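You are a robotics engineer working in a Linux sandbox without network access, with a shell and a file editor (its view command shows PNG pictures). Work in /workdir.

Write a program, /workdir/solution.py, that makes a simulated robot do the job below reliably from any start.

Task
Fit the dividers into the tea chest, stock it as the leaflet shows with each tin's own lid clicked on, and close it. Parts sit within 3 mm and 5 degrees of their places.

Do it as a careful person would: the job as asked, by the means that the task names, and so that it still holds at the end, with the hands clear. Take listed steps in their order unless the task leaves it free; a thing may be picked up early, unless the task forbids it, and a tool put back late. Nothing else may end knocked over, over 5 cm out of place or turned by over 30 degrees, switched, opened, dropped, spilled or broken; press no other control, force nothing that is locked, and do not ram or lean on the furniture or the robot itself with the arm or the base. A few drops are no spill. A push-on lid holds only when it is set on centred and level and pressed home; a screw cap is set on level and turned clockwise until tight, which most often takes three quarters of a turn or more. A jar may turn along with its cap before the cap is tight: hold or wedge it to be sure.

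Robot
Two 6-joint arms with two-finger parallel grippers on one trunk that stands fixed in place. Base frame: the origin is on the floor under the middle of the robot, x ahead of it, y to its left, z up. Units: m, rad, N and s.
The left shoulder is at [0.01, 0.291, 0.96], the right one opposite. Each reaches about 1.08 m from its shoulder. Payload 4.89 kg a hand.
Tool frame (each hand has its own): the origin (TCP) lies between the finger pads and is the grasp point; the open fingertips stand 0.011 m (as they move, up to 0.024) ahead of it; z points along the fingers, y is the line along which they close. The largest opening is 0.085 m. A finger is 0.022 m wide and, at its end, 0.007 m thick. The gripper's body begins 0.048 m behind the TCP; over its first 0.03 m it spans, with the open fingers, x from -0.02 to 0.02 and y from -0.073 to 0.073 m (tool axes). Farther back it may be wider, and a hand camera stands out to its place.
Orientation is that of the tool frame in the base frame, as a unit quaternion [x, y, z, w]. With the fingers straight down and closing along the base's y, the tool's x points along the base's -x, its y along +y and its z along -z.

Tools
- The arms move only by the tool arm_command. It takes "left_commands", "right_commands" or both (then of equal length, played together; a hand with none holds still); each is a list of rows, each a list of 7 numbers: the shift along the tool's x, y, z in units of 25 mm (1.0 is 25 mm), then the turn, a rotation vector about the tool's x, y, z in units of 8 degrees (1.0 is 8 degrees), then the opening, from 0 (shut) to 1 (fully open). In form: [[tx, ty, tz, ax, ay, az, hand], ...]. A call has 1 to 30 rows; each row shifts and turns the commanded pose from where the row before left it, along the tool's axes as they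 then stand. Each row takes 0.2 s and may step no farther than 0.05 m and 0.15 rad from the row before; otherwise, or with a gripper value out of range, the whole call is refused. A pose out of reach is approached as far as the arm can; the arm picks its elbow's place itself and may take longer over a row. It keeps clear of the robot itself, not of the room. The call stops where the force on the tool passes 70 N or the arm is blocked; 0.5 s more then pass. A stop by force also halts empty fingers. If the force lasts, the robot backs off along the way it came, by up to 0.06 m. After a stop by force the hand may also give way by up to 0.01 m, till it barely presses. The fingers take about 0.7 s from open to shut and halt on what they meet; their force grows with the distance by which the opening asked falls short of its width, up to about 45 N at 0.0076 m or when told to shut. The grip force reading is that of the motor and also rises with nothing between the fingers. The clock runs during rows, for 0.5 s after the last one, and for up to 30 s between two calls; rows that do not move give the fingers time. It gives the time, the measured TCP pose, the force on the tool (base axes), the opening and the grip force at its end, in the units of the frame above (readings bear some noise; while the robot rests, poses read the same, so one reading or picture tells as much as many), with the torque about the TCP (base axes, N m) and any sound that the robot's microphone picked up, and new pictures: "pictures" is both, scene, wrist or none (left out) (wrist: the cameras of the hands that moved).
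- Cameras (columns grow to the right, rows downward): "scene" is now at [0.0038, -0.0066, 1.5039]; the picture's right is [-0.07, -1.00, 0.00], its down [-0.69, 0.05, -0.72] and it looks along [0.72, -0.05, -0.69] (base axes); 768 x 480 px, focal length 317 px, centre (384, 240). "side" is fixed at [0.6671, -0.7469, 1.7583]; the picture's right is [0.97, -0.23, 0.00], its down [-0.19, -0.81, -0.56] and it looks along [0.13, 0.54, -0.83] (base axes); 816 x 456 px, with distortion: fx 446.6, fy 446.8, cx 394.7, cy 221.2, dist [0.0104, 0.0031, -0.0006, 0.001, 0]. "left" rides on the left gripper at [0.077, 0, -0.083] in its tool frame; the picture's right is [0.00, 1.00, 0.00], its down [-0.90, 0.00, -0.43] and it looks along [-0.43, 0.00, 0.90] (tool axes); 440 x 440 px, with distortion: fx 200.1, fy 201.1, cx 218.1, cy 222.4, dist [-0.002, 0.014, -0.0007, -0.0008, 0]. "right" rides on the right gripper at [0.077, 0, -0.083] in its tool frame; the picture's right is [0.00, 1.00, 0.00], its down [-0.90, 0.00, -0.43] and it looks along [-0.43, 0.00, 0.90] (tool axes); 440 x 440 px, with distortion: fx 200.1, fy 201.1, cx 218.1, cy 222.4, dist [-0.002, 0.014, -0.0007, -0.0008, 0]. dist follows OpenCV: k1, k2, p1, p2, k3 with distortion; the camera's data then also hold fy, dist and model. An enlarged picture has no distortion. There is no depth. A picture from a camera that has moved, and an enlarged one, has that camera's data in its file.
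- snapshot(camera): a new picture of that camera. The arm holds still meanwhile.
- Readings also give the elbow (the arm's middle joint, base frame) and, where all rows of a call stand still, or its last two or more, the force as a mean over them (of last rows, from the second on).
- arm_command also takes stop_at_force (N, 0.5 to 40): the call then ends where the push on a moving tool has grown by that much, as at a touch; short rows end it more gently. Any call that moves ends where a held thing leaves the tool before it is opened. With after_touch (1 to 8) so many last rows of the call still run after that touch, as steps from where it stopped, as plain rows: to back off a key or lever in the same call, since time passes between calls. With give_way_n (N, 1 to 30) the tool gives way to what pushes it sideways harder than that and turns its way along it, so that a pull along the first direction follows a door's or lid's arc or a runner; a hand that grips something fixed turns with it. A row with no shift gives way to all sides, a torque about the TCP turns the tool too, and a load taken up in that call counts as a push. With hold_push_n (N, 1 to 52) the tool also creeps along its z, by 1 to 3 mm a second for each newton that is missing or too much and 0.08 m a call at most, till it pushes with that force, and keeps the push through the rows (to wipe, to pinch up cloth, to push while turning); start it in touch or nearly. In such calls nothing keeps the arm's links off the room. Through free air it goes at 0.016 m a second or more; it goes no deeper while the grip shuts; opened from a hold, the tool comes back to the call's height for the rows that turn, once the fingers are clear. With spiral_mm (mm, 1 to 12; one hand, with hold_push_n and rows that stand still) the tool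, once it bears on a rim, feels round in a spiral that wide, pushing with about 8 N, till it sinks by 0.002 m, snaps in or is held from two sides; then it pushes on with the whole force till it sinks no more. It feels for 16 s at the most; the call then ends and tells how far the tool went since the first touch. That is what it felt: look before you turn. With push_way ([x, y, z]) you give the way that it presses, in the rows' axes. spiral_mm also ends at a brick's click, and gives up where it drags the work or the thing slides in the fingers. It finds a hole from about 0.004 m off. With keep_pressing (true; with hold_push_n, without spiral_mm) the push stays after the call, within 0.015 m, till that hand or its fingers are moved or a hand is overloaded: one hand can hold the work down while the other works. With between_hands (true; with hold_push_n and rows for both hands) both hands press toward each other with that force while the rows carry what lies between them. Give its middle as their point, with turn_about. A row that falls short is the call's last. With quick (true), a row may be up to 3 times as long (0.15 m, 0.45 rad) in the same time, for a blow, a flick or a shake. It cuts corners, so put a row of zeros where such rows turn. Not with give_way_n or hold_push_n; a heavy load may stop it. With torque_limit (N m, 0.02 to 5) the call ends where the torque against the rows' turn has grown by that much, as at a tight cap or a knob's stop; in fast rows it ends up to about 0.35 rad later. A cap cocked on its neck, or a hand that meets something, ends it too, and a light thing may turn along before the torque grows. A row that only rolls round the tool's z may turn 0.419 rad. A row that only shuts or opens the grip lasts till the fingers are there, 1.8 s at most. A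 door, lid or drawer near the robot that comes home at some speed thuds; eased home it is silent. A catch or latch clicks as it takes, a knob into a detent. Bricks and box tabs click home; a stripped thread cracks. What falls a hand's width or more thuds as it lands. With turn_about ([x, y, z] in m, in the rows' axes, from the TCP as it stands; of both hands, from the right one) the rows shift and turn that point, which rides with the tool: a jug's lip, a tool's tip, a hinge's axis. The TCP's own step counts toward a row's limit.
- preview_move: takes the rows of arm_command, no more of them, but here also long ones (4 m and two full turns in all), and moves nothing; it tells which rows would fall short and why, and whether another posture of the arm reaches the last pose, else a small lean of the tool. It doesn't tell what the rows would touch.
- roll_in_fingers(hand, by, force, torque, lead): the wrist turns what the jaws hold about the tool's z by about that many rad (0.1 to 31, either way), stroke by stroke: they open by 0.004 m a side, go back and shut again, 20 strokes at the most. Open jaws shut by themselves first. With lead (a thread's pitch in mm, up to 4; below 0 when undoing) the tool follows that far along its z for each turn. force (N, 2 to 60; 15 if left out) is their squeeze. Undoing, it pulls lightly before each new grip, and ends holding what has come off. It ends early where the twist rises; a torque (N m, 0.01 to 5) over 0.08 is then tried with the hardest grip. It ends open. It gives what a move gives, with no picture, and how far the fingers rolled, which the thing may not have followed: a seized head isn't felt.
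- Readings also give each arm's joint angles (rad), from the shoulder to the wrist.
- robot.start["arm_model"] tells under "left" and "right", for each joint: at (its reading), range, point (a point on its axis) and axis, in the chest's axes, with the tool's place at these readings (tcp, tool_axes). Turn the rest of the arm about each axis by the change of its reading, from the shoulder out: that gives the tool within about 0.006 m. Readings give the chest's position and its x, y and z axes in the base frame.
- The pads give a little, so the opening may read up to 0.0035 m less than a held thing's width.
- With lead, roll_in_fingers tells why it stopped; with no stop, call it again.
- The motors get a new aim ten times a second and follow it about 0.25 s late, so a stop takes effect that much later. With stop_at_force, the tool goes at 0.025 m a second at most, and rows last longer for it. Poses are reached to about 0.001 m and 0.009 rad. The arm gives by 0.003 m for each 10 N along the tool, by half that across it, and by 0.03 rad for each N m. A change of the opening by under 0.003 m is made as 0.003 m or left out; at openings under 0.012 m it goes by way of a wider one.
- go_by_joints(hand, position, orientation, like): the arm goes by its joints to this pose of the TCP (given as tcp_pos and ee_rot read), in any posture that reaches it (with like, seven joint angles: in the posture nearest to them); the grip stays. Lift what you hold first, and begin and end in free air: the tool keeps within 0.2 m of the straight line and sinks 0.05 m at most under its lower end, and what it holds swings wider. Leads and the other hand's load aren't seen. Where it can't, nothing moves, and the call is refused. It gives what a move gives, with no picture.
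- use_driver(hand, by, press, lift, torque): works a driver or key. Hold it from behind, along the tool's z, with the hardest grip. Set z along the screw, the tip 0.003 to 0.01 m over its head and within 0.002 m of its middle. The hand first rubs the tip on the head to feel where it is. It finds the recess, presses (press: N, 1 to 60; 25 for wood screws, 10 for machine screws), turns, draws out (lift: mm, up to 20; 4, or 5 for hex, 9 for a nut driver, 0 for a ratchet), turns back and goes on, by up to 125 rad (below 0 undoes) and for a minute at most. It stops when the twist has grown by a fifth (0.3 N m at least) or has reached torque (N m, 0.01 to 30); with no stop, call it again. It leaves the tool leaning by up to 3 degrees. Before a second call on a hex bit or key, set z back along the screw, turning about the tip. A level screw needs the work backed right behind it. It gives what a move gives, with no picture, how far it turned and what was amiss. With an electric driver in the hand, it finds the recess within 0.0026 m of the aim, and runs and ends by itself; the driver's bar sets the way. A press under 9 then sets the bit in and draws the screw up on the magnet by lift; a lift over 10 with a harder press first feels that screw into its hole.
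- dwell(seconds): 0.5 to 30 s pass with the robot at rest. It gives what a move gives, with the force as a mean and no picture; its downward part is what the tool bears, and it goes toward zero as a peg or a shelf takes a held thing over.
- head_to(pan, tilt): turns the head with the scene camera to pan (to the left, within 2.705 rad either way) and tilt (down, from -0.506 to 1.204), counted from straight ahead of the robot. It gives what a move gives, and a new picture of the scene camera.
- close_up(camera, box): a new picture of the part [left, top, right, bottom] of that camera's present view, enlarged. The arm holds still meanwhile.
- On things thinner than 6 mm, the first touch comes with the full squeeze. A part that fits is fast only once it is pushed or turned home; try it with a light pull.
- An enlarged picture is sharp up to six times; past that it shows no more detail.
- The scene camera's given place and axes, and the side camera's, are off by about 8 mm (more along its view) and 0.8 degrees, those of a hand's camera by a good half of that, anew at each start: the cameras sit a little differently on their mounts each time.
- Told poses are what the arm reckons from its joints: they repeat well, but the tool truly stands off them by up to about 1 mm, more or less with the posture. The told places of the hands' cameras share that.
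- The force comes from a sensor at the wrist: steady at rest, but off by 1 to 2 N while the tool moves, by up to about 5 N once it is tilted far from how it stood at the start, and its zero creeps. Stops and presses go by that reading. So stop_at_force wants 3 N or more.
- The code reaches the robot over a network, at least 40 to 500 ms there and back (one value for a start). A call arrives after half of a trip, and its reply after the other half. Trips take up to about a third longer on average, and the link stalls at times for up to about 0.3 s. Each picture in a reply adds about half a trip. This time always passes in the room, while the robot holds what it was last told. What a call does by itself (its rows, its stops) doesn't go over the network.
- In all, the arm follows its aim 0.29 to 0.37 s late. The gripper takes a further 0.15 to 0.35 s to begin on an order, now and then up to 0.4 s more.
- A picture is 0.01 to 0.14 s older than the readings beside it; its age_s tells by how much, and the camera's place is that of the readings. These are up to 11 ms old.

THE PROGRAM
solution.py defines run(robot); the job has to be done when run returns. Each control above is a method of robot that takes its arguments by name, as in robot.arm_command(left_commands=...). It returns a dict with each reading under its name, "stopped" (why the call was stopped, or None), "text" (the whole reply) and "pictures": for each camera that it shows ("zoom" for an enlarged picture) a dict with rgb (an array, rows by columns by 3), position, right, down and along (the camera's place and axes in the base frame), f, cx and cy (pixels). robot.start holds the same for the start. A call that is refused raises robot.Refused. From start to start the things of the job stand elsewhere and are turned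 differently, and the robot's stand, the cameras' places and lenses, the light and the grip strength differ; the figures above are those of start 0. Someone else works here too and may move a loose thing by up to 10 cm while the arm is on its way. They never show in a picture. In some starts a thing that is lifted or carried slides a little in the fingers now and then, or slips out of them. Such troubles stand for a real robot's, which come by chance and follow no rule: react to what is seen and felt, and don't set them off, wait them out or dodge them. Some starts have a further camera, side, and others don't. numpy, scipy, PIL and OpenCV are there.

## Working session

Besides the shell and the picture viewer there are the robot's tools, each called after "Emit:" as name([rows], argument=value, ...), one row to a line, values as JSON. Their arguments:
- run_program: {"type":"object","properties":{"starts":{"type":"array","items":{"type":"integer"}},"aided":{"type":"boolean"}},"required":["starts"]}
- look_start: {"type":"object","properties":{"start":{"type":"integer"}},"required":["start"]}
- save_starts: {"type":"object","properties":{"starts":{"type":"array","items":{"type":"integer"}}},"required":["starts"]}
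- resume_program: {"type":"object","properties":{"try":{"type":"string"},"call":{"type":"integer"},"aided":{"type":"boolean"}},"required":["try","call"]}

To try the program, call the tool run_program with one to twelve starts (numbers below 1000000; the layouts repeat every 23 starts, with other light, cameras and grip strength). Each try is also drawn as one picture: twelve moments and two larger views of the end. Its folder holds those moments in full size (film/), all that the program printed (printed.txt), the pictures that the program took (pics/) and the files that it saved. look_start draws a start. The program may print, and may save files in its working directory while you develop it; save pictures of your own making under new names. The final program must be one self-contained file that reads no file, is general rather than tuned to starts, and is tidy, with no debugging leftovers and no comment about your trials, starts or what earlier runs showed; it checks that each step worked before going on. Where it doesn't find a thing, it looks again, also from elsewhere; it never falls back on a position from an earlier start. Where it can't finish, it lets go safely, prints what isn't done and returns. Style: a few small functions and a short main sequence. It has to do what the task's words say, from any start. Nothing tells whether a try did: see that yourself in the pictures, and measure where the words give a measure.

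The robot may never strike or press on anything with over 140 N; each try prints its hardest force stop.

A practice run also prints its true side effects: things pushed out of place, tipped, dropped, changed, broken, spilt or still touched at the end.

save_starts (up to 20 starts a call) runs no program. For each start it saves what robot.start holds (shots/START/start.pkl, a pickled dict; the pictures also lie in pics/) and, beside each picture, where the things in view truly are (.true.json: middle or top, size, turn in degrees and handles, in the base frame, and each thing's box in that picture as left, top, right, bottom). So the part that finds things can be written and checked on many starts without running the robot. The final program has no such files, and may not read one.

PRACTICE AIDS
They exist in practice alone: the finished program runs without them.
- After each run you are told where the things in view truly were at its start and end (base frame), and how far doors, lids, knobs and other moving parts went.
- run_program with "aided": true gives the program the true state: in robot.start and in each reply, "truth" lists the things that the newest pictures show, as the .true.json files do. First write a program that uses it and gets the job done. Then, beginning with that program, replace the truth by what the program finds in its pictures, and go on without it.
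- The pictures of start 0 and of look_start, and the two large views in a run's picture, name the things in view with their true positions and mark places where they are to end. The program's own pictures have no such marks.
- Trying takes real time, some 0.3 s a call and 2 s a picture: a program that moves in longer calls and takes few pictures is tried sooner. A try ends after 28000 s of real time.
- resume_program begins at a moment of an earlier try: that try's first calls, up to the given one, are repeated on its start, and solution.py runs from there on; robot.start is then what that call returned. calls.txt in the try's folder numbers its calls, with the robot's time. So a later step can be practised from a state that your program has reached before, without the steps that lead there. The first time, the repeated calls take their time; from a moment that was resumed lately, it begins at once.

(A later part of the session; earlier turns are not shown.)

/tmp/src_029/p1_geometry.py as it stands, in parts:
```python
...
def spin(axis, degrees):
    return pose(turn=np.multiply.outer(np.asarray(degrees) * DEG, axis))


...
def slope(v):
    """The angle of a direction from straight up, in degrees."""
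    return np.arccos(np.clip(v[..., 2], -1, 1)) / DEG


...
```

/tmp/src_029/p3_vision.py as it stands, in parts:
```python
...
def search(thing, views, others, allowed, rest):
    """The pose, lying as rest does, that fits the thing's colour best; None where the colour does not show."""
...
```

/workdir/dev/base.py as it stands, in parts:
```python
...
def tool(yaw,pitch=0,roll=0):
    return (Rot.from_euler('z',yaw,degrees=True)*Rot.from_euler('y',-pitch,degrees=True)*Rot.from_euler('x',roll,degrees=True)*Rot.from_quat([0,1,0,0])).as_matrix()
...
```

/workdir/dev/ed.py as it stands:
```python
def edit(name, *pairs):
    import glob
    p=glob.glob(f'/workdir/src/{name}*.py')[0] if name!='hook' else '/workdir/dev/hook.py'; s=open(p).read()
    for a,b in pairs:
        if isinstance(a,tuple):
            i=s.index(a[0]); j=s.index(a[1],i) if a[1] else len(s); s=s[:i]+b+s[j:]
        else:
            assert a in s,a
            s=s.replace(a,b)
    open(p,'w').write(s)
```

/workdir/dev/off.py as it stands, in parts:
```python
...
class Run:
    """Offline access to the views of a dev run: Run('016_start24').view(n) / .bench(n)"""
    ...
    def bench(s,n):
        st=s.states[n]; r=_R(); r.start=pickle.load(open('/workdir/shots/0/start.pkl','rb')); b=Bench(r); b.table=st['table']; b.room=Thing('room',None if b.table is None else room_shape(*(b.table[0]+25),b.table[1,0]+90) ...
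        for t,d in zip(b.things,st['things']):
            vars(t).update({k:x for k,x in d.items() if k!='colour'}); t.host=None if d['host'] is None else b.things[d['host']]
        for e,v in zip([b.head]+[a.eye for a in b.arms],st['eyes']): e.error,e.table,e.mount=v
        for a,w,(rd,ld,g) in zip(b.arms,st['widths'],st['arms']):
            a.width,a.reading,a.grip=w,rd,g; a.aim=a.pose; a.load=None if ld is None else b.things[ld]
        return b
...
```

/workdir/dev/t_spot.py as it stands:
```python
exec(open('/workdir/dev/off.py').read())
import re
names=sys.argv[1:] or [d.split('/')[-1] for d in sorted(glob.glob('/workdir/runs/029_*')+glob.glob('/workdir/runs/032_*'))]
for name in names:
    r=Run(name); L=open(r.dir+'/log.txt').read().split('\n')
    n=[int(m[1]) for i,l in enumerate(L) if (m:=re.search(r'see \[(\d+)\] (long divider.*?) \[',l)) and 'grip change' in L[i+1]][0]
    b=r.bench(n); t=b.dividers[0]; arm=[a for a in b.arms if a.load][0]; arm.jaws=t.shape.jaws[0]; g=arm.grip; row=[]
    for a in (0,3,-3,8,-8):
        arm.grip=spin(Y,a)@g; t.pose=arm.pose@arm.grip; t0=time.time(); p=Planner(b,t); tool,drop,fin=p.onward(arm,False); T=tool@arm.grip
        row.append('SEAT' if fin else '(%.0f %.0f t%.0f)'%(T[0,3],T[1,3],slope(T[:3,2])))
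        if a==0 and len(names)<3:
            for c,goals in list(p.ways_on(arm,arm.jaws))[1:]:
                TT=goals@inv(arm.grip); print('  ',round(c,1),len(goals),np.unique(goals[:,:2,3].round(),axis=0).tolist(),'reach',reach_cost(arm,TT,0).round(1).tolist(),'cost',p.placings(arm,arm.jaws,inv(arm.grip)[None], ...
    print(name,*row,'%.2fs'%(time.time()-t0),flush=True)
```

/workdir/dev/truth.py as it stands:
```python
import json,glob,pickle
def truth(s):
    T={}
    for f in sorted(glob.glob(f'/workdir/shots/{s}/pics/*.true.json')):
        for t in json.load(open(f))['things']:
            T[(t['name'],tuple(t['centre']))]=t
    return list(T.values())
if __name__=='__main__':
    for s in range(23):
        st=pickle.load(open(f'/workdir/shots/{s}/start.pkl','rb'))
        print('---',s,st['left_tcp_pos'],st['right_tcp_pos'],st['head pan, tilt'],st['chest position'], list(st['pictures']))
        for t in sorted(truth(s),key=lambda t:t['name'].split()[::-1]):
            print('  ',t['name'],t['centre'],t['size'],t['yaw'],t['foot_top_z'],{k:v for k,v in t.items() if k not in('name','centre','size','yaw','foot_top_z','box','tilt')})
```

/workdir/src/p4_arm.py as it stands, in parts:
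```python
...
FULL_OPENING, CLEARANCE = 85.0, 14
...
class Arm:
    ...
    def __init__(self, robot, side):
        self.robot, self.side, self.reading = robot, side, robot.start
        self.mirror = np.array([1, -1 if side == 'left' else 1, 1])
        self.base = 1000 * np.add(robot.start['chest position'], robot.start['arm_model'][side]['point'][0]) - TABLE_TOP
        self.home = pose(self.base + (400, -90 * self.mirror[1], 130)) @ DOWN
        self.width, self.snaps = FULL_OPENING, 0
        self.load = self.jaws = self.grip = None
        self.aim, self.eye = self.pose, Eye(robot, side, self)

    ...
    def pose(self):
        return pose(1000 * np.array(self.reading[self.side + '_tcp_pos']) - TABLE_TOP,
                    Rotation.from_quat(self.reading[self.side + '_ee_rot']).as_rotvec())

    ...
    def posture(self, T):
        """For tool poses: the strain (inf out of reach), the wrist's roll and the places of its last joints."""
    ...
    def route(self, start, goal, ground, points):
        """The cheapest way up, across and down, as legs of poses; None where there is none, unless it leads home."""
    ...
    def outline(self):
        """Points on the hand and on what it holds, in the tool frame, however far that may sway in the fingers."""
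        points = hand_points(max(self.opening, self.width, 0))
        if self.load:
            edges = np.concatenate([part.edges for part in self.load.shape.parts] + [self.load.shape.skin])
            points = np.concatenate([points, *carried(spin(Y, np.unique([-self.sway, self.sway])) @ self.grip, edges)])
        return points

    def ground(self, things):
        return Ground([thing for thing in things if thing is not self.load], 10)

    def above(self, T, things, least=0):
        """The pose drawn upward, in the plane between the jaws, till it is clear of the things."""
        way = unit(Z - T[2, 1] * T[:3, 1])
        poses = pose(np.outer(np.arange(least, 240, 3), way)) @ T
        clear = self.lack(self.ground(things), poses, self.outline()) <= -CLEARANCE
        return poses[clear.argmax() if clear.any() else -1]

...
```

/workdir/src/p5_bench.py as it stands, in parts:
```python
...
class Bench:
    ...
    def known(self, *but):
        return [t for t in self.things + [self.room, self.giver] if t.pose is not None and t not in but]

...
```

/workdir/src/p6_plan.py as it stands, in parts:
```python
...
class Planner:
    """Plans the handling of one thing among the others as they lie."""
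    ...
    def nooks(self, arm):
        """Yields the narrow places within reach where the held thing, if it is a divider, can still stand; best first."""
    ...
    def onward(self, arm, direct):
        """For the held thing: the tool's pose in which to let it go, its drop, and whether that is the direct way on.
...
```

```bash
cd /workdir; cat src/p6*.py; cat src/p7*.py
```

```text
# ---------------------------------------------------------------- planning

SPOTS = grid(np.arange(600, 1000, 12), np.arange(-450, 500, 12), [0])       # where things may be set down


@lru_cache
def grasps(shape, jaws):
    """The tool poses, in the thing's frame, that hold it by these faces; and a cost that is low for a sure hold."""
    tip = fingertip(jaws.width) * Z
    tips = grid(jaws.places, [0], spread(jaws.zs[0] - 3, jaws.zs[1] + 3, np.clip(np.ptp(jaws.zs) / 14, 0.7, 2.5)))
    tools = (pose(tips)[:, None] @ spin(Y, jaws.leans) @ pose(-tip)).reshape(-1, 4, 4)
    face = grid(spread(*jaws.xs, 3), [0], spread(*jaws.zs, 1))
    on_pad = carried(inv(tools), face) - tip
    touching = (abs(on_pad[..., 0]) < 9.5) & (on_pad[..., 2] < 0)
    low, high = (np.where(touching[..., None], on_pad, none) for none in (99, -99))
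    low, high = low.min(1), high.max(1)
    hold = np.minimum(length((high - low)[:, ::2]), -low[:, 2])
    good = (hold > min(6, 0.42 * np.ptp(jaws.zs))) & (low[:, 2] > -27)
    lever = abs(touching[good] @ face[:, 0]) / touching[good].sum(1)
    tools = (jaws.turns.reshape(-1, 1, 4, 4) @ tools[good]).reshape(-1, 4, 4)
    costs = 25 / np.minimum(hold[good], 20) + abs(low + high)[good, 0] / 28 + np.minimum(lever / 3, 3)
    hand = hand_points(jaws.width + 4)
    hand = hand[length(hand) < 80]
    clear = [not any(part.holds(carried(T, hand), 1.5).any() for part in shape.parts) for T in tools]
    return tools[clear], np.resize(costs, len(tools))[clear]


def release_width(jaws):
    return max(jaws.width + 2.5, 14)


def reach_cost(arm, T, bottom):
    """The cost of bringing the tool to these poses, and of lifting from there what reaches down to bottom."""
    tilt = slope(-T[..., :3, 2])
    cost, able = np.full(tilt.shape, np.inf), tilt < 62
    cost[able] = (tilt[able] / 25) ** 2 + sum(arm.posture(raised(T[able], lift))[0] for lift in (0, max(105 - bottom, 30)))
    return cost


def lacks(arm, T, cost, ground, widths, limit=0):
    """How far the poses that are within reach have to rise to be clear at all the openings; exact up to the limit."""
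    lack, able = np.full(cost.shape, np.inf), np.isfinite(cost)
    points = np.concatenate([hand_edges(width) for width in widths])
    tips = points[points[:, 2] > points[:, 2].max() - 0.1]
    lack[able] = ground.lack(carried(T[able], tips)) + 1.2
    able &= lack <= limit
    if able.any():
        batches = np.array_split(T[able], 1 + able.sum() // 500)
        lack[able] = np.concatenate([arm.lack(ground, some, points) + 1.2 for some in batches])
    return lack


@dataclass
class Plan:
    """How an arm takes a thing; grasp is the tool's pose in the thing's frame, final that it goes straight to its seat."""
    cost: float
    arm: Arm = None
    jaws: Jaws = None
    grasp: np.ndarray = None
    tool: np.ndarray = None
    opening: float = 0
    final: bool = False


class Planner:
    """Plans the handling of one thing among the others as they lie."""

    def __init__(self, bench, thing, without=()):
        self.bench, self.thing, self.shape, self.upright = bench, thing, thing.shape, slope(thing.pose[:3, 2]) < 45
        self.tight, self.wide = (Ground(bench.known(thing, bench.giver, *without), margin) for margin in (0.7, 4))
        self.room = cv2.distanceTransform(np.uint8(self.wide.heights == 0), cv2.DIST_L2, 3) * self.wide.cell
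        self.seats = bench.chest.pose @ thing.seat @ self.shape.twins
        self.finisher = bench.nearer(self.seats[0, :3, 3])

    def takings(self, arm, jaws, way=0 * Z):
        """For each grasp: the cost, the tool's pose and the opening of the best way to take the thing by it."""
        tools, own = grasps(self.shape, jaws)
        T = pose(way) @ self.thing.pose @ self.shape.twins @ tools[:, None]
        cost = own[:, None] + reach_cost(arm, T, self.thing.corners[:, 2].min()) + gap(arm.pose, T)[1] / 300
        for distance, angle in (gap(miss, T) for miss in self.thing.misses):
            cost += 2 * (distance < 30) * np.maximum(1 - angle / 120, 0)
        if self.thing.host is self.bench.giver:
            cost[lacks(arm, T, cost, Ground([self.bench.giver], 4), [jaws.width + 16]) > 0] = np.inf
        openings = np.zeros(cost.shape)
        for play, ground, extra in ((16, self.wide, 0), (10, self.tight, 1.5), (4, self.tight, 2)):
            open_still = np.where(openings == 0, cost, np.inf)
            cost[openings == 0] += extra
            openings[lacks(arm, T, open_still, ground, (jaws.width, jaws.width + play)) <= 0] = jaws.width + play
        cost[openings == 0] = np.inf
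        best = np.arange(len(T)), cost.argmin(1)
        return cost[best], T[best], openings[best]

    def placings(self, arm, jaws, tools, goals):
        """For each grasp: the cost of the best way to bring the thing to a goal, that goal, and the drop to it."""
        T, final = goals @ tools[:, None], goals is self.seats
        cost = reach_cost(arm, T, carried(goals[0], self.shape.corners)[:, 2].min()) + gap(arm.pose, T)[1] / 600
        if arm.load and length((self.thing.pose - goals[0])[:2, 3]) < 30:
            cost += 4 * (gap(arm.pose, T)[1] > 12)
        ground, limit = self.tight if final else self.wide, self.shape.drop
        drop = np.maximum(lacks(arm, T, cost, ground, [release_width(jaws) - 1.5], limit), 0)
        cost += np.where(drop <= limit, 8 * (drop / limit) ** 2 + drop / (20 if final else 2), np.inf)
        best = np.arange(len(T)), cost.argmin(1)
        return cost[best], goals[best[1]], drop[best]

    def room_at(self, spots, rests):
        """For the thing at these spots, lying in these ways: the free room around it, and the points of its spine."""
        half = self.shape.parts[0].half
        spine = np.outer(spread(-1, 1, 0.25), (half[0] - half[1]) * X)
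        points = spots[..., None, None, :] + carried(rests, spine)
        girth = length(self.shape.corners[:, None] - spine).min(1).max()
        return self.room[self.wide.cells(points)].min(-1) - girth, points

    def free_spots(self, arms, rests):
        """Finds room that all these arms reach for the thing lying in these ways; gives the cost and the best poses."""
        room, points = self.room_at(SPOTS, rests)
        cost = length(SPOTS - self.thing.at) / 300
        cost += sum(np.maximum(length((SPOTS - arm.base)[:, :2]) - 780, 0) ** 2 / 1500 for arm in arms)
        cost = cost[:, None] + np.maximum((40 if self.upright else 130) - room, 0) / 12 + 100 * (room < 8)
        cost += 200 * ~self.bench.on_table(points, 115).all(-1)
        return cost.min(), (pose(SPOTS[cost.argmin(0)]) @ rests)[cost.min(0) < cost.min() + 2.5]

    def nooks(self, arm):
        """Yields the narrow places within reach where the held thing, if it is a divider, can still stand; best first."""
        if self.thing in self.bench.dividers:
            rests = spin(Z, range(0, 360, 15)) @ self.shape.rests[0]
            room, points = self.room_at(SPOTS, rests)
            free = (room > -10) & self.bench.on_table(points, 70).all(-1)
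            poses = (pose(SPOTS)[:, None] @ rests)[free]
            cost = reach_cost(arm, poses @ inv(arm.grip), 0) + sum(gap(self.thing.pose, poses)) / 100
            yield from poses[np.argsort(cost - np.minimum(room[free], 30) / 4)[:200], None]

    def drag(self):
        """The shift along the table that runs into nothing and leaves the thing easiest to take, if there is one."""
        here, rest = self.thing.at * (1, 1, 0), (pose(-self.thing.at) @ self.thing.pose)[None]
        ways = np.concatenate([ring(distance, 0) for distance in (45, 90, 135)])
        room, points = self.room_at(here + ways * spread(0, 1, 0.07)[:, None, None], rest)
        free = ((room.min(0) > np.minimum(room[0], 0) - 2) & self.bench.on_table(points[-1], 55).all(-1))[:, 0]
        reach = length(here + ways - self.bench.nearer(here).base)
        costs = (length(ways) + 2 * reach) / 100 - np.minimum(room[-1, :, 0], 60) / 12
        costs = costs[free] + [min(self.effort(way), 50) for way in ways[free]]
        return ways[free][costs.argmin()] if free.any() else None

    def ways_on(self, arm, jaws):
        """Where the arm may bring the thing, best first, as costs and poses.

        That is its seat; the table, upright, on its side or as it is; or, for a divider held flat, the other hand.
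        """
        if jaws is not self.shape.jaws[0]:
            spot = self.free_spots(self.bench.arms, pose()[None])[1][0]
            offers = spin(Z, [0, -25, 25]).repeat(2, 0) @ spin(X, -42 * arm.mirror[1]) @ spin(Z, [0, 180] * 3)
            yield 10, raised(spot, 170) @ offers
            rests = [(self.shape.rests[1], 40)]
        else:
            yield 0 if self.upright else np.inf, self.seats
            rests = list(zip(self.shape.rests, (4, 20)))
        twins = self.shape.twins[::max(1, len(self.shape.twins) // 4)]
        for rest, extra in rests + [(self.shape.standing(pose(-self.thing.at) @ self.thing.pose), 60)]:
            cost, spots = self.free_spots({arm, self.finisher}, spin(Z, range(0, 360, 15)) @ rest)
            yield cost + extra, (spots[:, None] @ twins).reshape(-1, 4, 4)

    def effort(self, way=0 * Z):
        """The least cost of taking the thing, once it is shifted that way."""
        return min(self.takings(arm, jaws, way)[0].min() for arm in self.bench.arms for jaws in self.shape.jaws)

    def best(self, ready=None):
        """The cheapest plan: straight to the seat, or else to a stop from where it is easier to get there.

        An arm that is ready over the thing is preferred.
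        """
        best, jaws = Plan(np.inf), self.shape.jaws[0]
        tools, own = grasps(self.shape, jaws)
        last = (own + (slope(-tools[:, :3, 2]) / 25) ** 2 + self.placings(self.finisher, jaws, tools, self.seats)[0]).min()
        free = [arm for arm in self.bench.arms if not arm.load]
        for arm in sorted(free, key=lambda arm: length(arm.base - self.thing.at)):
            for jaws in self.shape.jaws:
                holds, (costs, tools, openings) = grasps(self.shape, jaws)[0], self.takings(arm, jaws)
                for extra, goals in self.ways_on(arm, jaws):
                    totals = costs + extra + (0 if goals is self.seats else last) - (arm is ready)
                    for some in np.array_split(np.argsort(totals), 1 + len(totals) // 100):
                        if totals[some[0]] >= best.cost:
                            break
                        totals[some] += self.placings(arm, jaws, holds[some], goals)[0]
                        i = some[totals[some].argmin()]
                        if totals[i] < best.cost:
                            best = Plan(totals[i], arm, jaws, holds[i], tools[i], openings[i], goals is self.seats)
        if best.arm is None:
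            raise NoRoom(f'no way to take the {self.thing.name}')
        return best

    def onward(self, arm, direct):
        """For the held thing: the tool's pose in which to let it go, its drop, and whether that is the direct way on.

        Where the table has no room for it, it goes to its seat after all.
        """
        grasp, ways = inv(arm.grip), (goals for _, goals in self.ways_on(arm, arm.jaws))
        first = next(ways)
        for goals in chain([first] if direct else [], ways, self.nooks(arm), [first] if first is self.seats else []):
            cost, goal, drop = self.placings(arm, arm.jaws, grasp[None], goals)
            if np.isfinite(cost[0]):
                return raised(goal[0] @ grasp, drop[0]), drop[0], goals is first
        raise Trouble(f'no way to set the {self.thing.name} down')


# ---------------------------------------------------------------- handling

GROPING = (0, 0, 1.5, -1.5)     # how far aside a divider's end is aimed, try by try


def is_near(A, B, distance=12, angle=10):
    return np.less(gap(A, B), (distance, angle)).all()


def take(bench, thing):
    """Goes over the thing, looks at it from there, or from aside where it is hidden, and grips it; gives the plan."""
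    looked, trusted = None, False
    for _ in range(6):
        plan, before = Planner(bench, thing).best(looked), thing.at
        arm = plan.arm
        bench.park(but=arm)
        if abs(arm.width - plan.opening) > 1:
            arm.set_width(plan.opening)
        above = arm.above(plan.tool, bench.known())
        try:
            if looked is arm and trusted:
                arm.travel(above, bench.known())
            if looked is arm and is_near(arm.pose, above):
                arm.go(above)
                close_on(thing, plan)
                return plan
            arm.travel(outlook := bench.outlook(arm, above, thing), bench.known())
            bench.check(arm.eye, thing)
        except Trouble:
            thing.misses.append(plan.tool)
            raise
        looked, trusted = arm, outlook is not above or (looked is arm and length(thing.at - before) < 2)
    raise Trouble(f'the {thing.name} does not stay put')


def close_on(thing, plan):
    """Lowers the open fingers around the thing and grips it; beside a flat divider they go down till they touch."""
    arm, jaws = plan.arm, plan.jaws
    beyond = 0 if jaws is thing.shape.jaws[0] else 8
    if arm.feel(raised(plan.tool, -beyond), 7) > beyond + 2.5:
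        raise Trouble(f'the fingers met something on their way to the {thing.name}')
    if beyond:
        arm.go(raised(arm.pose, fingertip(jaws.width) - fingertip(plan.opening) - 0.5))
    if thing.shape is CARTON and plan.opening > 60:
        arm.set_width(57)
        if arm.opening > 58.3:
            raise Trouble(f'the {thing.name} lies on its side')
    arm.set_width(jaws.width - jaws.squeeze)
    if not -min(3.8, jaws.squeeze - 1) < arm.opening - jaws.width < 2:
        raise Trouble(f'the fingers did not close on the {thing.name}')
    arm.load, arm.jaws, arm.grip, arm.sway, thing.host = thing, jaws, inv(plan.grasp), 0, None
    arm.grip[[0, 2], 3] = (inv(arm.pose) @ thing.pose)[[0, 2], 3]


def check_grip(bench, arm):
    """Notes how the held thing sits in the fingers; gives how far it has slid. The cover may also turn on its knob.

    A divider's heading is taken as the camera sees it, so that the camera's error is the same for it and for the chest.
    """
    thing, turns = arm.load, (0, 1, arm.load is bench.cover)
    views, others = [bench.look_at(arm.eye, thing)], bench.known(thing)
    T, _ = refine(thing, thing.pose, views, others, freedom(thing.shape, (1, 0.15, 1), turns, arm.pose), 7, 6)
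    seen = sighting(thing, T, views, others, freedom(thing.shape, (1, 1, 1), turns, arm.pose), 3, 6)
    if not seen.sure:
        raise Trouble(f'the {thing.name} does not show in the fingers')
    slid, T = shift(thing.shape, thing.pose, seen.pose), seen.pose
    if thing in bench.dividers:
        T, _ = refine(thing, T, views, others, freedom(thing.shape, (0, 1, 0), (0, 0, 1), arm.pose), 0)
    thing.pose, arm.grip = T, inv(arm.pose) @ T
    return slid


def hand_over(bench, giver):
    """Holds a flat divider out to the other hand, which takes it by its top edge; gives that hand's plan."""
    thing = giver.load
    tool, _, direct = Planner(bench, thing).onward(giver, True)
    if not direct:
        raise Trouble('the hands cannot meet')
    giver.travel(tool, bench.known())
    check_grip(bench, giver)
    thing.host = bench.giver
    bench.giver.shape, bench.giver.pose = hand_shape(round(giver.opening), 4), giver.pose
    try:
        plan = take(bench, thing)
    finally:
        thing.host = bench.giver.pose = None
    giver.release(giver.opening + 10)
    giver.go(giver.aim @ pose(-45 * Z))
    bench.park()
    return plan


def hover(bench, arm, final):
    """Carries the held thing over its goal and looks at both from there; gives what Planner.onward does.

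    The cover hides most of the chest, so that only a larger move of the chest can be told from behind it.
    """
    thing, looked = arm.load, False
    for _ in range(6):
        tool, drop, final = Planner(bench, thing).onward(arm, final)
        above = arm.above(tool, bench.known())
        if looked and is_near(arm.pose, above):
            arm.go(above)
            return tool, drop, final
        arm.travel(above, bench.known())
        if final:
            bench.check(arm.eye, bench.chest, slack=6 if thing is bench.cover else 0)
        if check_grip(bench, arm) > 4 and thing in bench.dividers:
            final = False
        looked = True
    raise Trouble('the chest does not stay put')


def way_into_grooves(arm, tool, end, aside):
    """Tool poses that dip one end of the held divider into its groove, lean it on the groove's back and level it.

    That end is aimed so far aside; the other one stays where it is.
    """
    half = arm.load.shape.parts[0].half[0]
    along, height, dip = np.array([(-2, 75, 8), (-2, 59, 8), (1.5, 59, 8), (1.5, 58, 0), (0.7, 55, 0)]).T
    pivot = np.array([end * half, 0, -15])
    shifts = np.outer(end * along, X) + aside * Y + np.outer(height, Z)
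    turns = end * (np.outer(dip, Y) + aside / 2 * Z) / half
    return tool @ arm.grip @ pose(pivot + shifts, turns) @ pose(-pivot) @ inv(arm.grip)


def lower(bench, arm, tool, drop, final):
    """Feels the held thing's way down; tells whether it got far enough to be let go.

    A divider that misses a groove turns in the fingers with little force, so the force is read once it should be in.
    """
    thing = arm.load
    if final and thing in bench.dividers:
        aside, thing.tries = GROPING[thing.tries % len(GROPING)], thing.tries + 1
        *via, inside = min((way_into_grooves(arm, tool, end, aside) for end in (1, -1)),
                           key=lambda way: arm.posture(way)[0].max())
        lift = arm.lift
        return arm.feel(inside, 8, via) < 2.5 and arm.lift - lift < 2.3 and arm.feel(raised(inside, -57.5), 12) < 22
    beyond = 0 if drop > 0.5 else 2.5 if final else 6
    return arm.feel(raised(tool, -beyond), 6) - beyond + drop < max(thing.shape.drop, 9)


def set_down(bench, arm, final):
    """Puts the held thing into its seat, or else on the table, and lets go; tells whether it went into its seat.

    Once it has met something, it may have turned in the fingers and is carried higher.
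    """
    thing = arm.load
    for final in (final, final and thing not in bench.dividers, False):
        tool, drop, final = hover(bench, arm, final)
        if lower(bench, arm, tool, drop, final):
            break
        arm.sway = 11
        arm.go(arm.above(arm.pose, bench.known()))
    else:
        raise Trouble(f'the {thing.name} met something on its way down')
    thing.pose = raised(tool, -drop) @ arm.grip
    arm.release(release_width(arm.jaws))
    arm.go(arm.above(arm.pose, bench.known()))
    return final


def pressing_pose(bench, arm, thing, point, way, width):
    """The tool pose that sets the fingertips on the point, with room for the hand all along the way."""
    T, cost = arm.aims(point)
    tips = carried(T, shell((-11, 11), (-7 - width / 2, 7 + width / 2), (fingertip(width),) * 2, 2)) - point
    weights = np.exp(tips[..., 2:].min(1, keepdims=True) - tips[..., 2:])
    lowest = (tips * weights).sum(1) / weights.sum(1)
    lowest[:, 2] = tips[..., 2].min(1)
    T = pose(-lowest) @ T
    cost += reach_cost(arm, T, point[2]) + gap(arm.pose, T)[1] / 200 + 10 * width * abs(T[:, 2, 1])
    ground = Ground(bench.known(thing), 1.5)
    for step in spread(0, length(way), 20):
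        cost[lacks(arm, pose(step * unit(way) + 3 * Z) @ T, cost, ground, [width]) > 0] = np.inf
    if not np.isfinite(cost.min()):
        raise Trouble(f'no way to press on the {thing.name}')
    return T[cost.argmin()]


def press(bench, thing, point, force, way=0 * Z, turn=0 * Z):
    """Presses down on a point of the thing with the fingertips, and moves it that way; to turn it, they are spread."""
    arm, width = bench.nearer(point), 28 if turn.any() else 0
    tool = pressing_pose(bench, arm, thing, point, way, width)
    bench.park(but=arm)
    arm.set_width(width)
    arm.travel(arm.above(tool, bench.known(), 20), bench.known())
    if arm.feel(raised(tool, -3), 4) > 8:
        raise Trouble(f'the fingers met something on their way to the {thing.name}')
    if force > 20:
        arm.bear_down(force / 2)
    arm.bear_down(force, pose(point + way, turn) @ pose(-point) if way.any() else None)
    arm.go(raised(arm.aim, 20))


def remedy(bench, thing, play=1.8):
    """The point, force, way and turn with which to press a thing into its place; None where it is within play of it."""
    seat, top = nearest_twin(thing, bench.chest.pose @ thing.seat), thing.shape.top
    actual, wanted = carried(thing.pose, top), carried(seat, top)
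    middle, miss, proud = actual.mean(0), (wanted - actual).mean(0) * (1, 1, 0), (actual - wanted)[:, 2]
    high = carried(thing.pose, top - np.clip(top, -18, 18) * (1, 1, 0))[proud.argmax()]
    turn = turn_between(thing.pose, seat) * Z
    if thing in bench.dividers:
        return (high, 20) if proud.max() > 2.2 else None
    if proud.max() > 2.2:
        return high, 5, 4 * unit((high - middle) * (1, 1, 0)) if thing.shape is LID else miss
    if thing.shape is CARTON and length(turn) > 3.3 * DEG:
        return middle, 5, miss, turn
    if length(miss) > play and thing.shape in (LID, CARTON):
        return middle - 8 * unit(miss), 5, miss
    return None


def settle(bench, thing):
    """Looks at a thing in the chest and sets it right with the fingertips; tells whether it then is in its place."""
    for play in (1.8, 2, 2.2, 2.5, 2.8):
        if not bench.inspect([thing]) or not is_placed(bench, thing):
            raise Trouble(f'the {thing.name} is not in its place')
        thing.host = bench.chest
        if not (push := remedy(bench, thing, play)):
            return True
        press(bench, thing, *push)
    return False


def is_placed(bench, thing):
    """Whether the thing is in or over its seat."""
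    seat = nearest_twin(thing, bench.chest.pose @ thing.seat)
    rise = (thing.at - seat[:3, 3])[2]
    return is_near(thing.pose, raised(seat, rise), 10, 20) and -5 < rise < (25 if thing in bench.dividers else 10)


def free_hands(bench):
    """Draws the hands back; what they hold is put on the table."""
    for arm in sorted(bench.arms, key=lambda arm: bool(arm.load)):
        if arm.load:
            try:
                set_down(bench, arm, False)
            except Trouble:
                if arm.load:
                    arm.feel(raised(arm.pose, -arm.load.corners[:, 2].min()), 5)
        if not is_near(arm.pose, arm.home):
            arm.release(max(arm.opening + 4, 14))
            arm.go(arm.above(arm.pose, bench.known(), 30))
    bench.park()


def find_again(bench, thing):
    """Draws the hands back and looks for the thing, first where it was last."""
    place = None
    for last in (False, False, True):
        try:
            free_hands(bench)
            place = place if thing.pose is None else thing.at
            thing.pose = thing.host = None
            bench.survey(lost=thing)
            return bench.seek(thing, place)
        except Trouble:
            if last:
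                raise


def make_room(bench, thing):
    """Moves away a loose thing that bars the hand's way to this one, or else drags this one to where there is more room."""
    loose = [t for t in bench.known(thing) if t.shape.jaws and t.host is None]
    loose.sort(key=lambda t: length(t.at - thing.at))
    for count, other in enumerate(loose[:4], 1):
        if Planner(bench, thing, without=loose[:count]).effort() < np.inf:
            try:
                return set_down(bench, take(bench, other).arm, False)
            except Trouble:
                return find_again(bench, other)
    if thing.host or (way := Planner(bench, thing).drag()) is None:
        raise Trouble(f'the {thing.name} is out of reach')
    press(bench, thing, np.r_[thing.at[:2], thing.corners[:, 2].max()], 5, way)
    thing.pose = pose(way) @ thing.pose


def bring(bench, thing):
    """Moves the thing to its seat or to a stop on its way; tells which."""
    try:
        plan = take(bench, thing)
    except NoRoom:
        make_room(bench, thing)
        return False
    upward = thing.pose[2, :3]
    if plan.jaws is not thing.shape.jaws[0]:
        plan = hand_over(bench, plan.arm)
    placed = set_down(bench, plan.arm, plan.final)
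    if not placed and upward @ thing.pose[2, :3] < 0.7:
        bench.seek(thing, thing.at)
    return placed


def fit(bench, thing):
    """Brings a thing to its seat, as often as it takes."""
    lost, placed = thing.pose is None, thing.host is bench.chest
    if not placed:
        bench.survey()
    for _ in range(12):
        if lost:
            find_again(bench, thing)
            lost, placed = False, is_placed(bench, thing)
        try:
            if placed or bring(bench, thing):
                if settle(bench, thing):
                    return
                bench.seek(thing, thing.at)
            placed = False
        except Trouble:
            lost = True
    thing.host = None
    raise Trouble(f'the {thing.name} could not be fitted')


# ---------------------------------------------------------------- the job

def prepare(bench):
    """Finds the table and the things on it, and how the cameras really sit."""
    bench.park()
    bench.find_table()
    bench.survey()
    if bench.chest.pose is None:
        bench.seek(bench.chest)
    bench.find_front(bench.calibrate())
    bench.find_table()
    bench.survey()
    for thing in bench.things:
        if thing.pose is None and thing is not bench.rack:
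            bench.seek(thing)


def lay_out(bench):
    """Gives each thing its seat as the leaflet shows it; gives the tins, lids and cartons in the order of their fitting."""
    tin_colours, carton_colours = bench.read_leaflet()
    bench.dividers[0].seat, bench.cover.seat = pose(-7 * Z), pose(50 * Z)
    for divider, x in zip(bench.dividers[1:], (-58, 0, 58)):
        divider.seat = pose((x, 0, -7), 90 * DEG * Z)
    for x, tin, carton in zip(CELLS, tin_colours, carton_colours):
        bench.tins[tin].seat, bench.lids[tin].seat = pose((0.993 * x, 28.4, -1)), pose((x, 29, 25.5))
        bench.cartons[carton].seat = pose((x, -29, 1))
    return ([kind[tin_colours[i]] for i in (0, 3, 1, 2)] for kind in (bench.tins, bench.lids)), \
        [bench.cartons[carton_colours[i]] for i in (1, 2, 0, 3)]


def close_tin(bench, tin, lid):
    """Sets the lid on its tin and presses it till it is heard to click."""
    seat, snaps = lid.seat.copy(), bench.snaps
    lid.seat[:2, 3] = (tin.seat + inv(bench.chest.pose) @ tin.pose)[:2, 3] / 2
    for force in (32, 45, 45):
        fit(bench, lid)
        if bench.snaps > snaps:
            break
        try:
            press(bench, lid, carried(lid.pose, LID.top).mean(0), force)
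        except Trouble:
            free_hands(bench)
    lid.seat = seat
    if bench.snaps == snaps:
        print(f'The {lid.name} was pressed home, but not heard to click.')


def review(bench, things):
    """Looks over the things in the chest once more, and sets right what has shifted."""
    seen = bench.inspect(things)
    for thing in things:
        if thing not in seen or remedy(bench, thing):
            fit(bench, thing)


def stock(bench):
    """The job, in the order of the leaflet."""
    prepare(bench)
    (tins, lids), cartons = lay_out(bench)
    for thing in bench.dividers + tins:
        fit(bench, thing)
    for tin, lid in zip(tins, lids):
        close_tin(bench, tin, lid)
    for carton in cartons:
        fit(bench, carton)
    review(bench, lids + cartons)
    fit(bench, bench.cover)


def run(robot):
    """Does the job; whatever stops it, the hands let go and what is left is reported."""
    bench = Bench(robot)
    for step in (stock, free_hands):
        try:
            step(bench)
        except Exception as trouble:
            left = [t.name for t in bench.things if t.shape.jaws and t.host is not bench.chest]
            print(f'Stopped: {trouble}. Not in place: {", ".join(left) or "nothing"}.')
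```

```bash
cd /workdir; python3 - <<'E'
exec(open('/workdir/dev/ed.py').read())
edit('p4',("self.width, self.snaps = FULL_OPENING, 0","self.width, self.snaps, self.sway = FULL_OPENING, 0, 0"))
E
sed -n 85,262p src/p4*.py; cat dev/off.py | head -40; cat build.sh
```

```text
class Arm:
    """One UR5e arm with its gripper."""

    def __init__(self, robot, side):
        self.robot, self.side, self.reading = robot, side, robot.start
        self.mirror = np.array([1, -1 if side == 'left' else 1, 1])
        self.base = 1000 * np.add(robot.start['chest position'], robot.start['arm_model'][side]['point'][0]) - TABLE_TOP
        self.home = pose(self.base + (400, -90 * self.mirror[1], 130)) @ DOWN
        self.width, self.snaps, self.sway = FULL_OPENING, 0, 0
        self.load = self.jaws = self.grip = None
        self.aim, self.eye = self.pose, Eye(robot, side, self)

    @property
    def pose(self):
        return pose(1000 * np.array(self.reading[self.side + '_tcp_pos']) - TABLE_TOP,
                    Rotation.from_quat(self.reading[self.side + '_ee_rot']).as_rotvec())

    @property
    def opening(self):
        return 1000 * self.reading[self.side + '_opening']

    @property
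    def lift(self):
        """The upward force on the tool, in N."""
        return self.reading[self.side + '_wrist_force'][2]

    @property
    def hand(self):
        return Thing('hand', hand_shape(max(0, round(self.opening))), pose=self.pose)

    def posture(self, T):
        """For tool poses: the strain (inf out of reach), the wrist's roll and the places of its last joints."""
        x, z = T[..., :3, 0] * self.mirror, T[..., :3, 2] * self.mirror
        wrist = (T[..., :3, 3] - self.base) * self.mirror - 242 * z
        pan = np.arctan2(wrist[..., 1], wrist[..., 0]) - np.arcsin(134 / np.maximum(length(wrist[..., :2]), 135))
        aside = np.stack([-np.sin(pan), np.cos(pan), 0 * pan], -1)
        back = unit(np.cross(aside, z))
        forearm = wrist + 100 * back - 134 * aside
        roll = np.arctan2((np.cross(back, x) * z).sum(-1), (back * x).sum(-1))
        reach = length(forearm)
        able = (reach < 812) & (reach > 230) & (abs(roll) < 2.9) & (abs((aside * z).sum(-1)) < 0.95)
        strain = (np.maximum(reach - 785, 0) / 20) ** 2 + 3 * np.maximum(abs(roll) - 2.5, 0)
        joints = np.stack([wrist, wrist + 100 * back, forearm, 0.87 * forearm], -2)
        return np.where(able, strain, np.inf), roll, joints * self.mirror + self.base

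    def lack(self, ground, T, points):
        """How far tool poses have to rise till these points of the tool and the wrist are clear."""
        balls = self.posture(T)[2][..., None, :] + JOINT_BALL
        return np.maximum(ground.lack(carried(T, points)), ground.lack(balls).max(-1))

    def route(self, start, goal, ground, points):
        """The cheapest way up, across and down, as legs of poses; None where there is none, unless it leads home."""
        inward = unit((self.base - (start + goal)[:3, 3] / 2) * (1, 1, 0))
        best, least = None, np.inf
        for bend, turns in grid((0, 60, 150), (0, 1, -1)):
            line = sweep(start, goal, turns, bend * inward)
            if abs(np.diff(self.posture(line)[1])).max() > 1:
                continue
            z, lack, steps = line[:, 2, 3], self.lack(ground, line, points) + CLEARANCE, np.arange(len(line))
            for ramp in (1, 4):
                heights = (np.where(lack > 0, z + lack, -np.inf) - ramp * abs(steps - steps[:, None])).max(1)
                path = raised(line, np.maximum(heights - z, 0))
                strain = np.minimum(self.posture(path)[0], 99 if goal is self.home else np.inf)
                cost = 3 * max(lack.max(), 0) + bend + len(path) + 10 * ramp + 10 * strain.max() + strain.sum() / 10
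                if cost < least:
                    best, least = [sweep(start, path[0]), path, sweep(path[-1], goal)], cost
        return best

    def send(self, rows, **options):
        """Plays the rows, counts the clicks heard and checks that the load is still held; gives why it stopped."""
        self.reading = self.robot.arm_command(**{self.side + '_commands': rows}, **options)
        distance, angle = gap(self.pose, self.aim)
        if self.reading['stopped'] or 'hold_push_n' in options or distance > 1.6 or angle > 0.8:
            self.aim = self.pose
        self.snaps += any('heard' in line and 'snap' in line for line in self.reading['text'].splitlines())
        if self.load:
            self.load.pose = self.pose @ self.grip
            if 'left the tool' in (self.reading['stopped'] or '') or self.opening < max(self.jaws.width - 6, 2):
                slipped, self.load = self.load, None
                raise Trouble(f'the {slipped.name} slipped out')
        return self.reading['stopped']

    def still(self, count):
        return [[0.0] * 6 + [float(self.width / FULL_OPENING)]] * count

    def rows(self, poses):
        """The rows that lead from the aim through the poses."""
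        poses = np.array([self.aim, *poses])
        shifts, turns = (inv(poses[:-1]) @ poses[1:])[:, :3, 3] / 25, turn_between(poses[:-1], poses[1:]) / (8 * DEG)
        return np.column_stack([shifts, turns, np.full(len(turns), self.width / FULL_OPENING)]).tolist()

    def follow(self, legs, step, **options):
        """Moves along the legs, pausing at their ends; gives the reason where it was stopped."""
        stations = []
        for leg in legs:
            moved = length(np.diff(leg[:, :3, 3], axis=0)).max() / step
            turned = length(turn_between(leg[:-1], leg[1:])).max() / 0.12
            if (len(leg) - 1) * max(moved, turned) > 0.002:
                stride = max(1, int(1 / max(moved, turned)))
                stations += list(leg[stride:-1:stride]) + [leg[-1]] * 2
        for first in range(0, len(stations), 29):
            some = stations[first:first + 29]
            rows, self.aim = self.rows(some), some[-1]
            if stopped := self.send(rows + self.still(1), **options):
                return stopped
        return None

    def go(self, goal):
        self.follow_through([sweep(self.aim, goal)])

    def follow_through(self, legs):
        if stopped := self.follow(legs, 25 if self.load else 40):
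            raise Trouble(stopped)

    def feel(self, goal, force, via=()):
        """Goes slowly toward the goal till it touches something; gives how far short it ended."""
        stops = [self.aim, *via, goal]
        stopped = self.follow([sweep(A, B, spacing=3) for A, B in zip(stops, stops[1:])], 3, stop_at_force=force)
        if stopped and 'as much as was asked' not in stopped:
            raise Trouble(stopped)
        return gap(self.pose, goal)[0]

    def bear_down(self, force, motion=None):
        """Pushes straight down with the force, then makes the motion under it."""
        rows = self.still(8)
        if motion is not None:
            path = sweep(self.aim, motion @ self.aim, spacing=0.5)
            stations = np.linspace(0, len(path) - 1, 11 if len(path) < 40 else 22).astype(int)
            rows += self.rows(path[stations[1:]]) + self.still(1)
        self.send(rows, hold_push_n=force, push_way=(-self.aim[2, :3]).tolist())

    def set_width(self, width):
        self.width = float(np.clip(width, 0, FULL_OPENING))
        self.send(self.still(4))

    def release(self, width):
        self.load = None
        self.set_width(width)

    def outline(self):
        """Points on the hand and on what it holds, in the tool frame, however far that may sway in the fingers."""
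        points = hand_points(max(self.opening, self.width, 0))
        if self.load:
            edges = np.concatenate([part.edges for part in self.load.shape.parts] + [self.load.shape.skin])
            points = np.concatenate([points, *carried(spin(Y, np.unique([-self.sway, self.sway])) @ self.grip, edges)])
        return points

    def ground(self, things):
        return Ground([thing for thing in things if thing is not self.load], 10)

    def above(self, T, things, least=0):
        """The pose drawn upward, in the plane between the jaws, till it is clear of the things."""
        way = unit(Z - T[2, 1] * T[:3, 1])
        poses = pose(np.outer(np.arange(least, 240, 3), way)) @ T
        clear = self.lack(self.ground(things), poses, self.outline()) <= -CLEARANCE
        return poses[clear.argmax() if clear.any() else -1]

    def travel(self, goal, things):
        """Goes over the things to the goal, by way of home if need be."""
        ground, points = self.ground(things), self.outline()
        for stops in ([self.aim, goal], [self.aim, self.home, goal]):
            routes = [self.route(A, B, ground, points) for A, B in zip(stops, stops[1:])]
            if all(routes):
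                return self.follow_through(sum(routes, []))
        raise NoRoom(f'no way for the {self.side} arm')

    def aims(self, target):
        """Tool poses at the target in many orientations, and a cost that is low for upright ones."""
        outward = np.arctan2(*(target - self.base)[1::-1]) / DEG
        swing, lean, yaw = grid(np.arange(-90, 91, 30), np.arange(0, 61, 6), np.arange(0, 360, 15)).T
        return pose(target) @ spin(Z, outward + swing) @ spin(Y, -lean) @ spin(Z, yaw) @ DOWN, lean / 20 + abs(swing) / 200

    def viewpoint(self, target, distance, things, liking=lambda T: 0):
        """A tool pose from which the hand's camera sees the target clear of the fingers."""
        T, cost = self.aims(target)
        T = T @ pose(-self.eye.mount[:3, 3] - distance * unit(Z - 0.14 * X))
import os,sys,glob,json,time; sys.path.insert(0,'/workdir/dev')
from geo import load
from truth import truth
from PIL import Image
exec(''.join(open(os.environ.get('SRC','/workdir/src')+f'/{n}.py').read() for n in('p1_geometry','p2_things','p3_vision','p4_arm','p5_bench','p6_plan')))
np.set_printoptions(precision=2,suppress=True,linewidth=170)
class FakeEye:
    def __init__(s,trust=1): s.error=np.eye(4); s.table=None; s.trust=trust; s.blur=.6
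def draw(view,things,gain=1.4,scale=2,matches=None):
    im=cv2.resize(np.clip(view.rgb*gain,0,255).astype(np.uint8),None,fx=scale,fy=scale,interpolation=cv2.INTER_CUBIC)
    for t in things:
        if t.pose is None: continue
        eye=(inv(t.pose)@view.pose)[:3,3]
        for p in t.shape.outline:
            pts=p.contours(eye)[0]; pts=pts[~np.any([q.hides(eye,pts,-.3) for q in t.shape.parts],0)]
            for u,v in (view.project(carried(t.pose,pts))+.5)*scale:
                if 0<=u<im.shape[1]-1 and 0<=v<im.shape[0]-1: im[int(v):int(v)+1+(scale>1),int(u):int(u)+1+(scale>1)]=(0,255,255) if t.colour not in('teal','white') else (255,0,255)
    return im
def sheet(ims,n,f='/tmp/a.png'):
    h=max(i.shape[0] for i in ims); w=max(i.shape[1] for i in ims); W=np.zeros((h*((len(ims)+n-1)//n),w*n,3),np.uint8)
    for k,i in enumerate(ims): W[k//n*h:k//n*h+i.shape[0],k%n*w:k%n*w+i.shape[1]]=i
    Image.fromarray(W).save(f)
def true_things(s):
    out=[]
    for t in truth(s%23):
        n=t['name']; c=n.split()[0]
        sh,col=(COVER,'wood') if n=='tea chest lid' else (CHEST,'wood') if n=='tea chest' else (LONG,'tan') if c=='long' else (SHORT,'tan') if c=='short' else (LID,c) if 'lid' in n else (TIN,c) if 'tin' in n else (CARTON,c)
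        T=pose(1000*np.array(t['centre'])-TABLE_TOP)@spin(Z,t['yaw'])
        if sh is LID: T[2,3]=5.5
        out.append(Thing(n,sh,col,T))
    return out
def dataset():
    for d in sorted(glob.glob('/workdir/runs/01[23]_*')):
        s=int(d.split('start')[1]); fs=sorted(glob.glob(d+'/pics/*zoom.png')); eyes=[FakeEye() for i in range(3)]
        views=[View(load(f),eyes[0 if i<5 else 1 if i<9 else 2]) for i,f in enumerate(fs)]
        things=true_things(s); g=grid(np.arange(650,1000,8),np.arange(-400,500,8),[0.])
        for e in eyes:
            px=[]
            for v in views:
                if v.eye is e:
#!/bin/bash
# build.sh [final | STATEFILE [recover(0/1) [limit]]]
cd /workdir
cat src/p*.py > solution.py
if [ "$1" != final ]; then
  cat dev/hook.py >> solution.py
  echo "RESUME, RECOVER, LIMIT = '${1:+/workdir/$1}', ${2:-0}, ${3:-99}" >> solution.py
  echo "DRILL = '$DRILL'" >> solution.py
fi
python3 -m py_compile solution.py && wc -l solution.py
```

```bash
cd /workdir; ./build.sh; time timeout 200 python3 dev/t_spot.py; cp final_candidate_3.py solution.py
```

```text
2093 solution.py
029_start124 (840 258 t0) (840 258 t0) (840 258 t0) (840 258 t0) (840 258 t0) 0.05s
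029_start125 (816 390 t0) (816 390 t0) (816 390 t0) (816 390 t0) (816 390 t0) 0.05s
029_start127 (852 234 t0) (924 138 t3) (924 138 t3) (924 138 t0) (924 138 t0) 0.05s
029_start128 (804 498 t0) (972 498 t3) (972 498 t3) (972 498 t8) (972 498 t8) 0.14s
029_start129 (948 330 t0) (948 330 t3) (948 330 t3) (948 330 t8) (948 330 t8) 0.14s
029_start130 (768 246 t0) (768 246 t0) (768 246 t0) (768 246 t0) (768 246 t0) 0.05s
029_start132 (828 450 t0) (828 450 t0) (828 450 t0) (828 450 t0) (828 450 t0) 0.05s
029_start133 (828 390 t0) (828 390 t0) (828 390 t0) (828 390 t0) (828 390 t0) 0.05s
029_start134 (840 258 t0) (840 258 t0) (840 258 t0) (840 258 t0) (840 258 t0) 0.05s
029_start135 (924 306 t0) (876 318 t3) (876 318 t3) (876 318 t8) (876 318 t8) 0.15s
029_start149 (804 -54 t0) (804 -54 t0) (804 -54 t0) (804 -54 t0) (804 -54 t0) 0.05s
029_start154 (744 -114 t0) (780 -150 t3) (780 -150 t3) (792 -150 t0) (792 -150 t0) 0.05s
032_start114 (744 498 t0) (744 498 t0) (744 498 t0) (744 498 t0) (744 498 t0) 0.05s
032_start115 (840 498 t0) (840 498 t0) (840 498 t0) (840 498 t0) (840 498 t0) 0.05s
032_start116 (648 294 t0) (648 294 t0) (648 294 t0) (864 -78 t8) (876 -54 t8) 0.15s
032_start117 (792 198 t0) (792 198 t0) (792 198 t0) (792 198 t0) (792 198 t0) 0.05s
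032_start118 (864 378 t0) (804 402 t0) (864 378 t0) (804 402 t0) (864 378 t0) 0.05s
032_start119 (840 222 t0) (840 222 t0) (840 222 t0) (840 222 t0) (840 222 t0) 0.05s
Traceback (most recent call last):
  File "/workdir/dev/t_spot.py", line 9, in <module>
    arm.grip=spin(Y,a)@g; t.pose=arm.pose@arm.grip; t0=time.time(); p=Planner(b,t); tool,drop,fin=p.onward(arm,False); T=tool@arm.grip
                                                                                                  ~~~~~~~~^^^^^^^^^^^
  File "<string>", line 1517, in onward
Trouble: no way to set the long divider down

real	0m9.578s
user	0m9.646s
sys	0m0.129s
```

```bash
cd /workdir; cat > dev/t_spot2.py <<'E'
exec(open('/workdir/dev/off.py').read())
import re
names=sys.argv[1:] or [d.split('/')[-1] for d in sorted(glob.glob('/workdir/runs/029_*')+glob.glob('/workdir/runs/032_*'))]
for name in names:
    r=Run(name); L=open(r.dir+'/log.txt').read().split('\n')
    n=[int(m[1]) for i,l in enumerate(L) if (m:=re.search(r'see \[(\d+)\] (long divider.*?) \[',l)) and 'grip change' in L[i+1]]
    if not n: continue
    n=n[0]
    b=r.bench(n); t=b.dividers[0]; arm=[a for a in b.arms if a.load][0]; arm.jaws=t.shape.jaws[0]; g=arm.grip; row=[]
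    arm.aim=arm.pose
    for a in (0,3,-3,8,-8):
        arm.grip=spin(Y,a)@g; t.pose=arm.pose@arm.grip; t0=time.time(); p=Planner(b,t)
        try: tool,drop,fin=p.onward(arm,False)
        except Trouble:
            row.append('TROUBLE(nooks %d)'%len(list(p.nooks(arm)))); continue
        T=tool@arm.grip; s=''
        for arm.sway in (0,11):
            up=arm.above(arm.pose,b.known()); ab=arm.above(tool,b.known())
            ok=arm.route(up,ab,arm.ground(b.known()),arm.outline()) is not None
            s+=' %d%s%s'%(ab[2,3]-tool[2,3],'' if ok else 'NOROUTE','' if np.isfinite(arm.posture(up[None])[0][0]) else 'UP')
        row.append('SEAT' if fin else '(%.0f %.0f t%.0f%s)'%(T[0,3],T[1,3],slope(T[:3,2]),s))
    print(name,*row,'%.2fs'%(time.time()-t0),flush=True)
E
time timeout 200 python3 dev/t_spot2.py
```

```text
029_start124 (840 258 t0 18 36) (840 258 t0 18 36) (840 258 t0 18 36) (840 258 t0 21 36) (840 258 t0 21 36) 0.15s
029_start125 (816 390 t0 15 35) (816 390 t0 15 36) (816 390 t0 15 36) (816 390 t0 15 36) (816 390 t0 15 36) 0.14s
029_start127 (852 234 t0 44 35) (924 138 t3 14 35) (924 138 t3 14 35) (924 138 t0 15 35) (924 138 t0 15 35) 0.15s
029_start128 (804 498 t0 15 36) (972 498 t3 14 35) (972 498 t3 14 35) (972 498 t8 14 35) (972 498 t8 14 35) 0.27s
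029_start129 (948 330 t0 14 35) (948 330 t3 14 35) (948 330 t3 14 35) (948 330 t8 14 35) (948 330 t8 14 35) 0.24s
029_start130 (768 246 t0 15 36) (768 246 t0 15 36) (768 246 t0 15 36) (768 246 t0 15 36) (768 246 t0 15 36) 0.15s
029_start132 (828 450 t0 15 36) (828 450 t0 15 36) (828 450 t0 15 36) (828 450 t0 15 36) (828 450 t0 15 36) 0.15s
029_start133 (828 390 t0 15 36) (828 390 t0 15 36) (828 390 t0 15 36) (828 390 t0 15 36) (828 390 t0 15 36) 0.16s
029_start134 (840 258 t0 15 36) (840 258 t0 15 36) (840 258 t0 15 36) (840 258 t0 15 36) (840 258 t0 15 36) 0.15s
029_start135 (924 306 t0 15 36) (876 318 t3 20 35) (876 318 t3 23 35) (876 318 t8 14 35) (876 318 t8 14 35) 0.25s
029_start149 (804 -54 t0 15 36) (804 -54 t0 15 36) (804 -54 t0 15 36) (804 -54 t0 15 36) (804 -54 t0 15 36) 0.12s
029_start154 (744 -114 t0 15 36) (780 -150 t3 14 35) (780 -150 t3 14 35) (792 -150 t0 15 36) (792 -150 t0 15 36) 0.17s
032_start114 (744 498 t0 15 36) (744 498 t0 15 36) (744 498 t0 15 36) (744 498 t0 15 36) (744 498 t0 15 36) 0.17s
032_start115 (840 498 t0 15 35) (840 498 t0 15 35) (840 498 t0 15 35) (840 498 t0 15 36) (840 498 t0 15 36) 0.18s
032_start116 (648 294 t0 63 42) (648 294 t0 63 42) (648 294 t0 63 42) (864 -78 t8 14 35) (876 -54 t8 14 35) 0.31s
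032_start117 (792 198 t0 15 36) (792 198 t0 15 36) (792 198 t0 15 36) (792 198 t0 15 36) (792 198 t0 15 36) 0.15s
032_start118 (864 378 t0 15 36) (804 402 t0 15 36) (864 378 t0 15 36) (804 402 t0 15 36) (864 378 t0 15 36) 0.15s
032_start119 (840 222 t0 15 36) (840 222 t0 15 36) (840 222 t0 15 36) (840 222 t0 15 36) (840 222 t0 15 36) 0.14s
032_start120 TROUBLE(nooks 200) TROUBLE(nooks 200) TROUBLE(nooks 200) TROUBLE(nooks 200) TROUBLE(nooks 200) 0.51s
032_start121 (828 270 t0 15 36) (828 270 t0 15 36) (828 270 t0 15 35) (828 270 t0 15 36) (828 270 t0 15 35) 0.14s
032_start122 (804 -6 t0 15 36) (876 30 t0 15 36) (804 -6 t0 15 35) (876 30 t0 15 36) (804 -6 t0 15 35) 0.29s
032_start123 (828 246 t0 15 35) (828 246 t0 15 35) (828 246 t0 15 35) (828 246 t0 15 35) (828 246 t0 15 35) 0.15s
032_start136 (852 366 t0 15 36) (852 366 t0 15 36) (852 366 t0 15 36) (852 366 t0 15 35) (852 366 t0 15 36) 0.14s
032_start137 (924 234 t0 15 35) (924 234 t0 15 35) (924 234 t0 15 36) (924 234 t0 15 35) (924 234 t0 15 36) 0.17s
real	0m25.066s
user	0m25.092s
sys	0m0.170s
```

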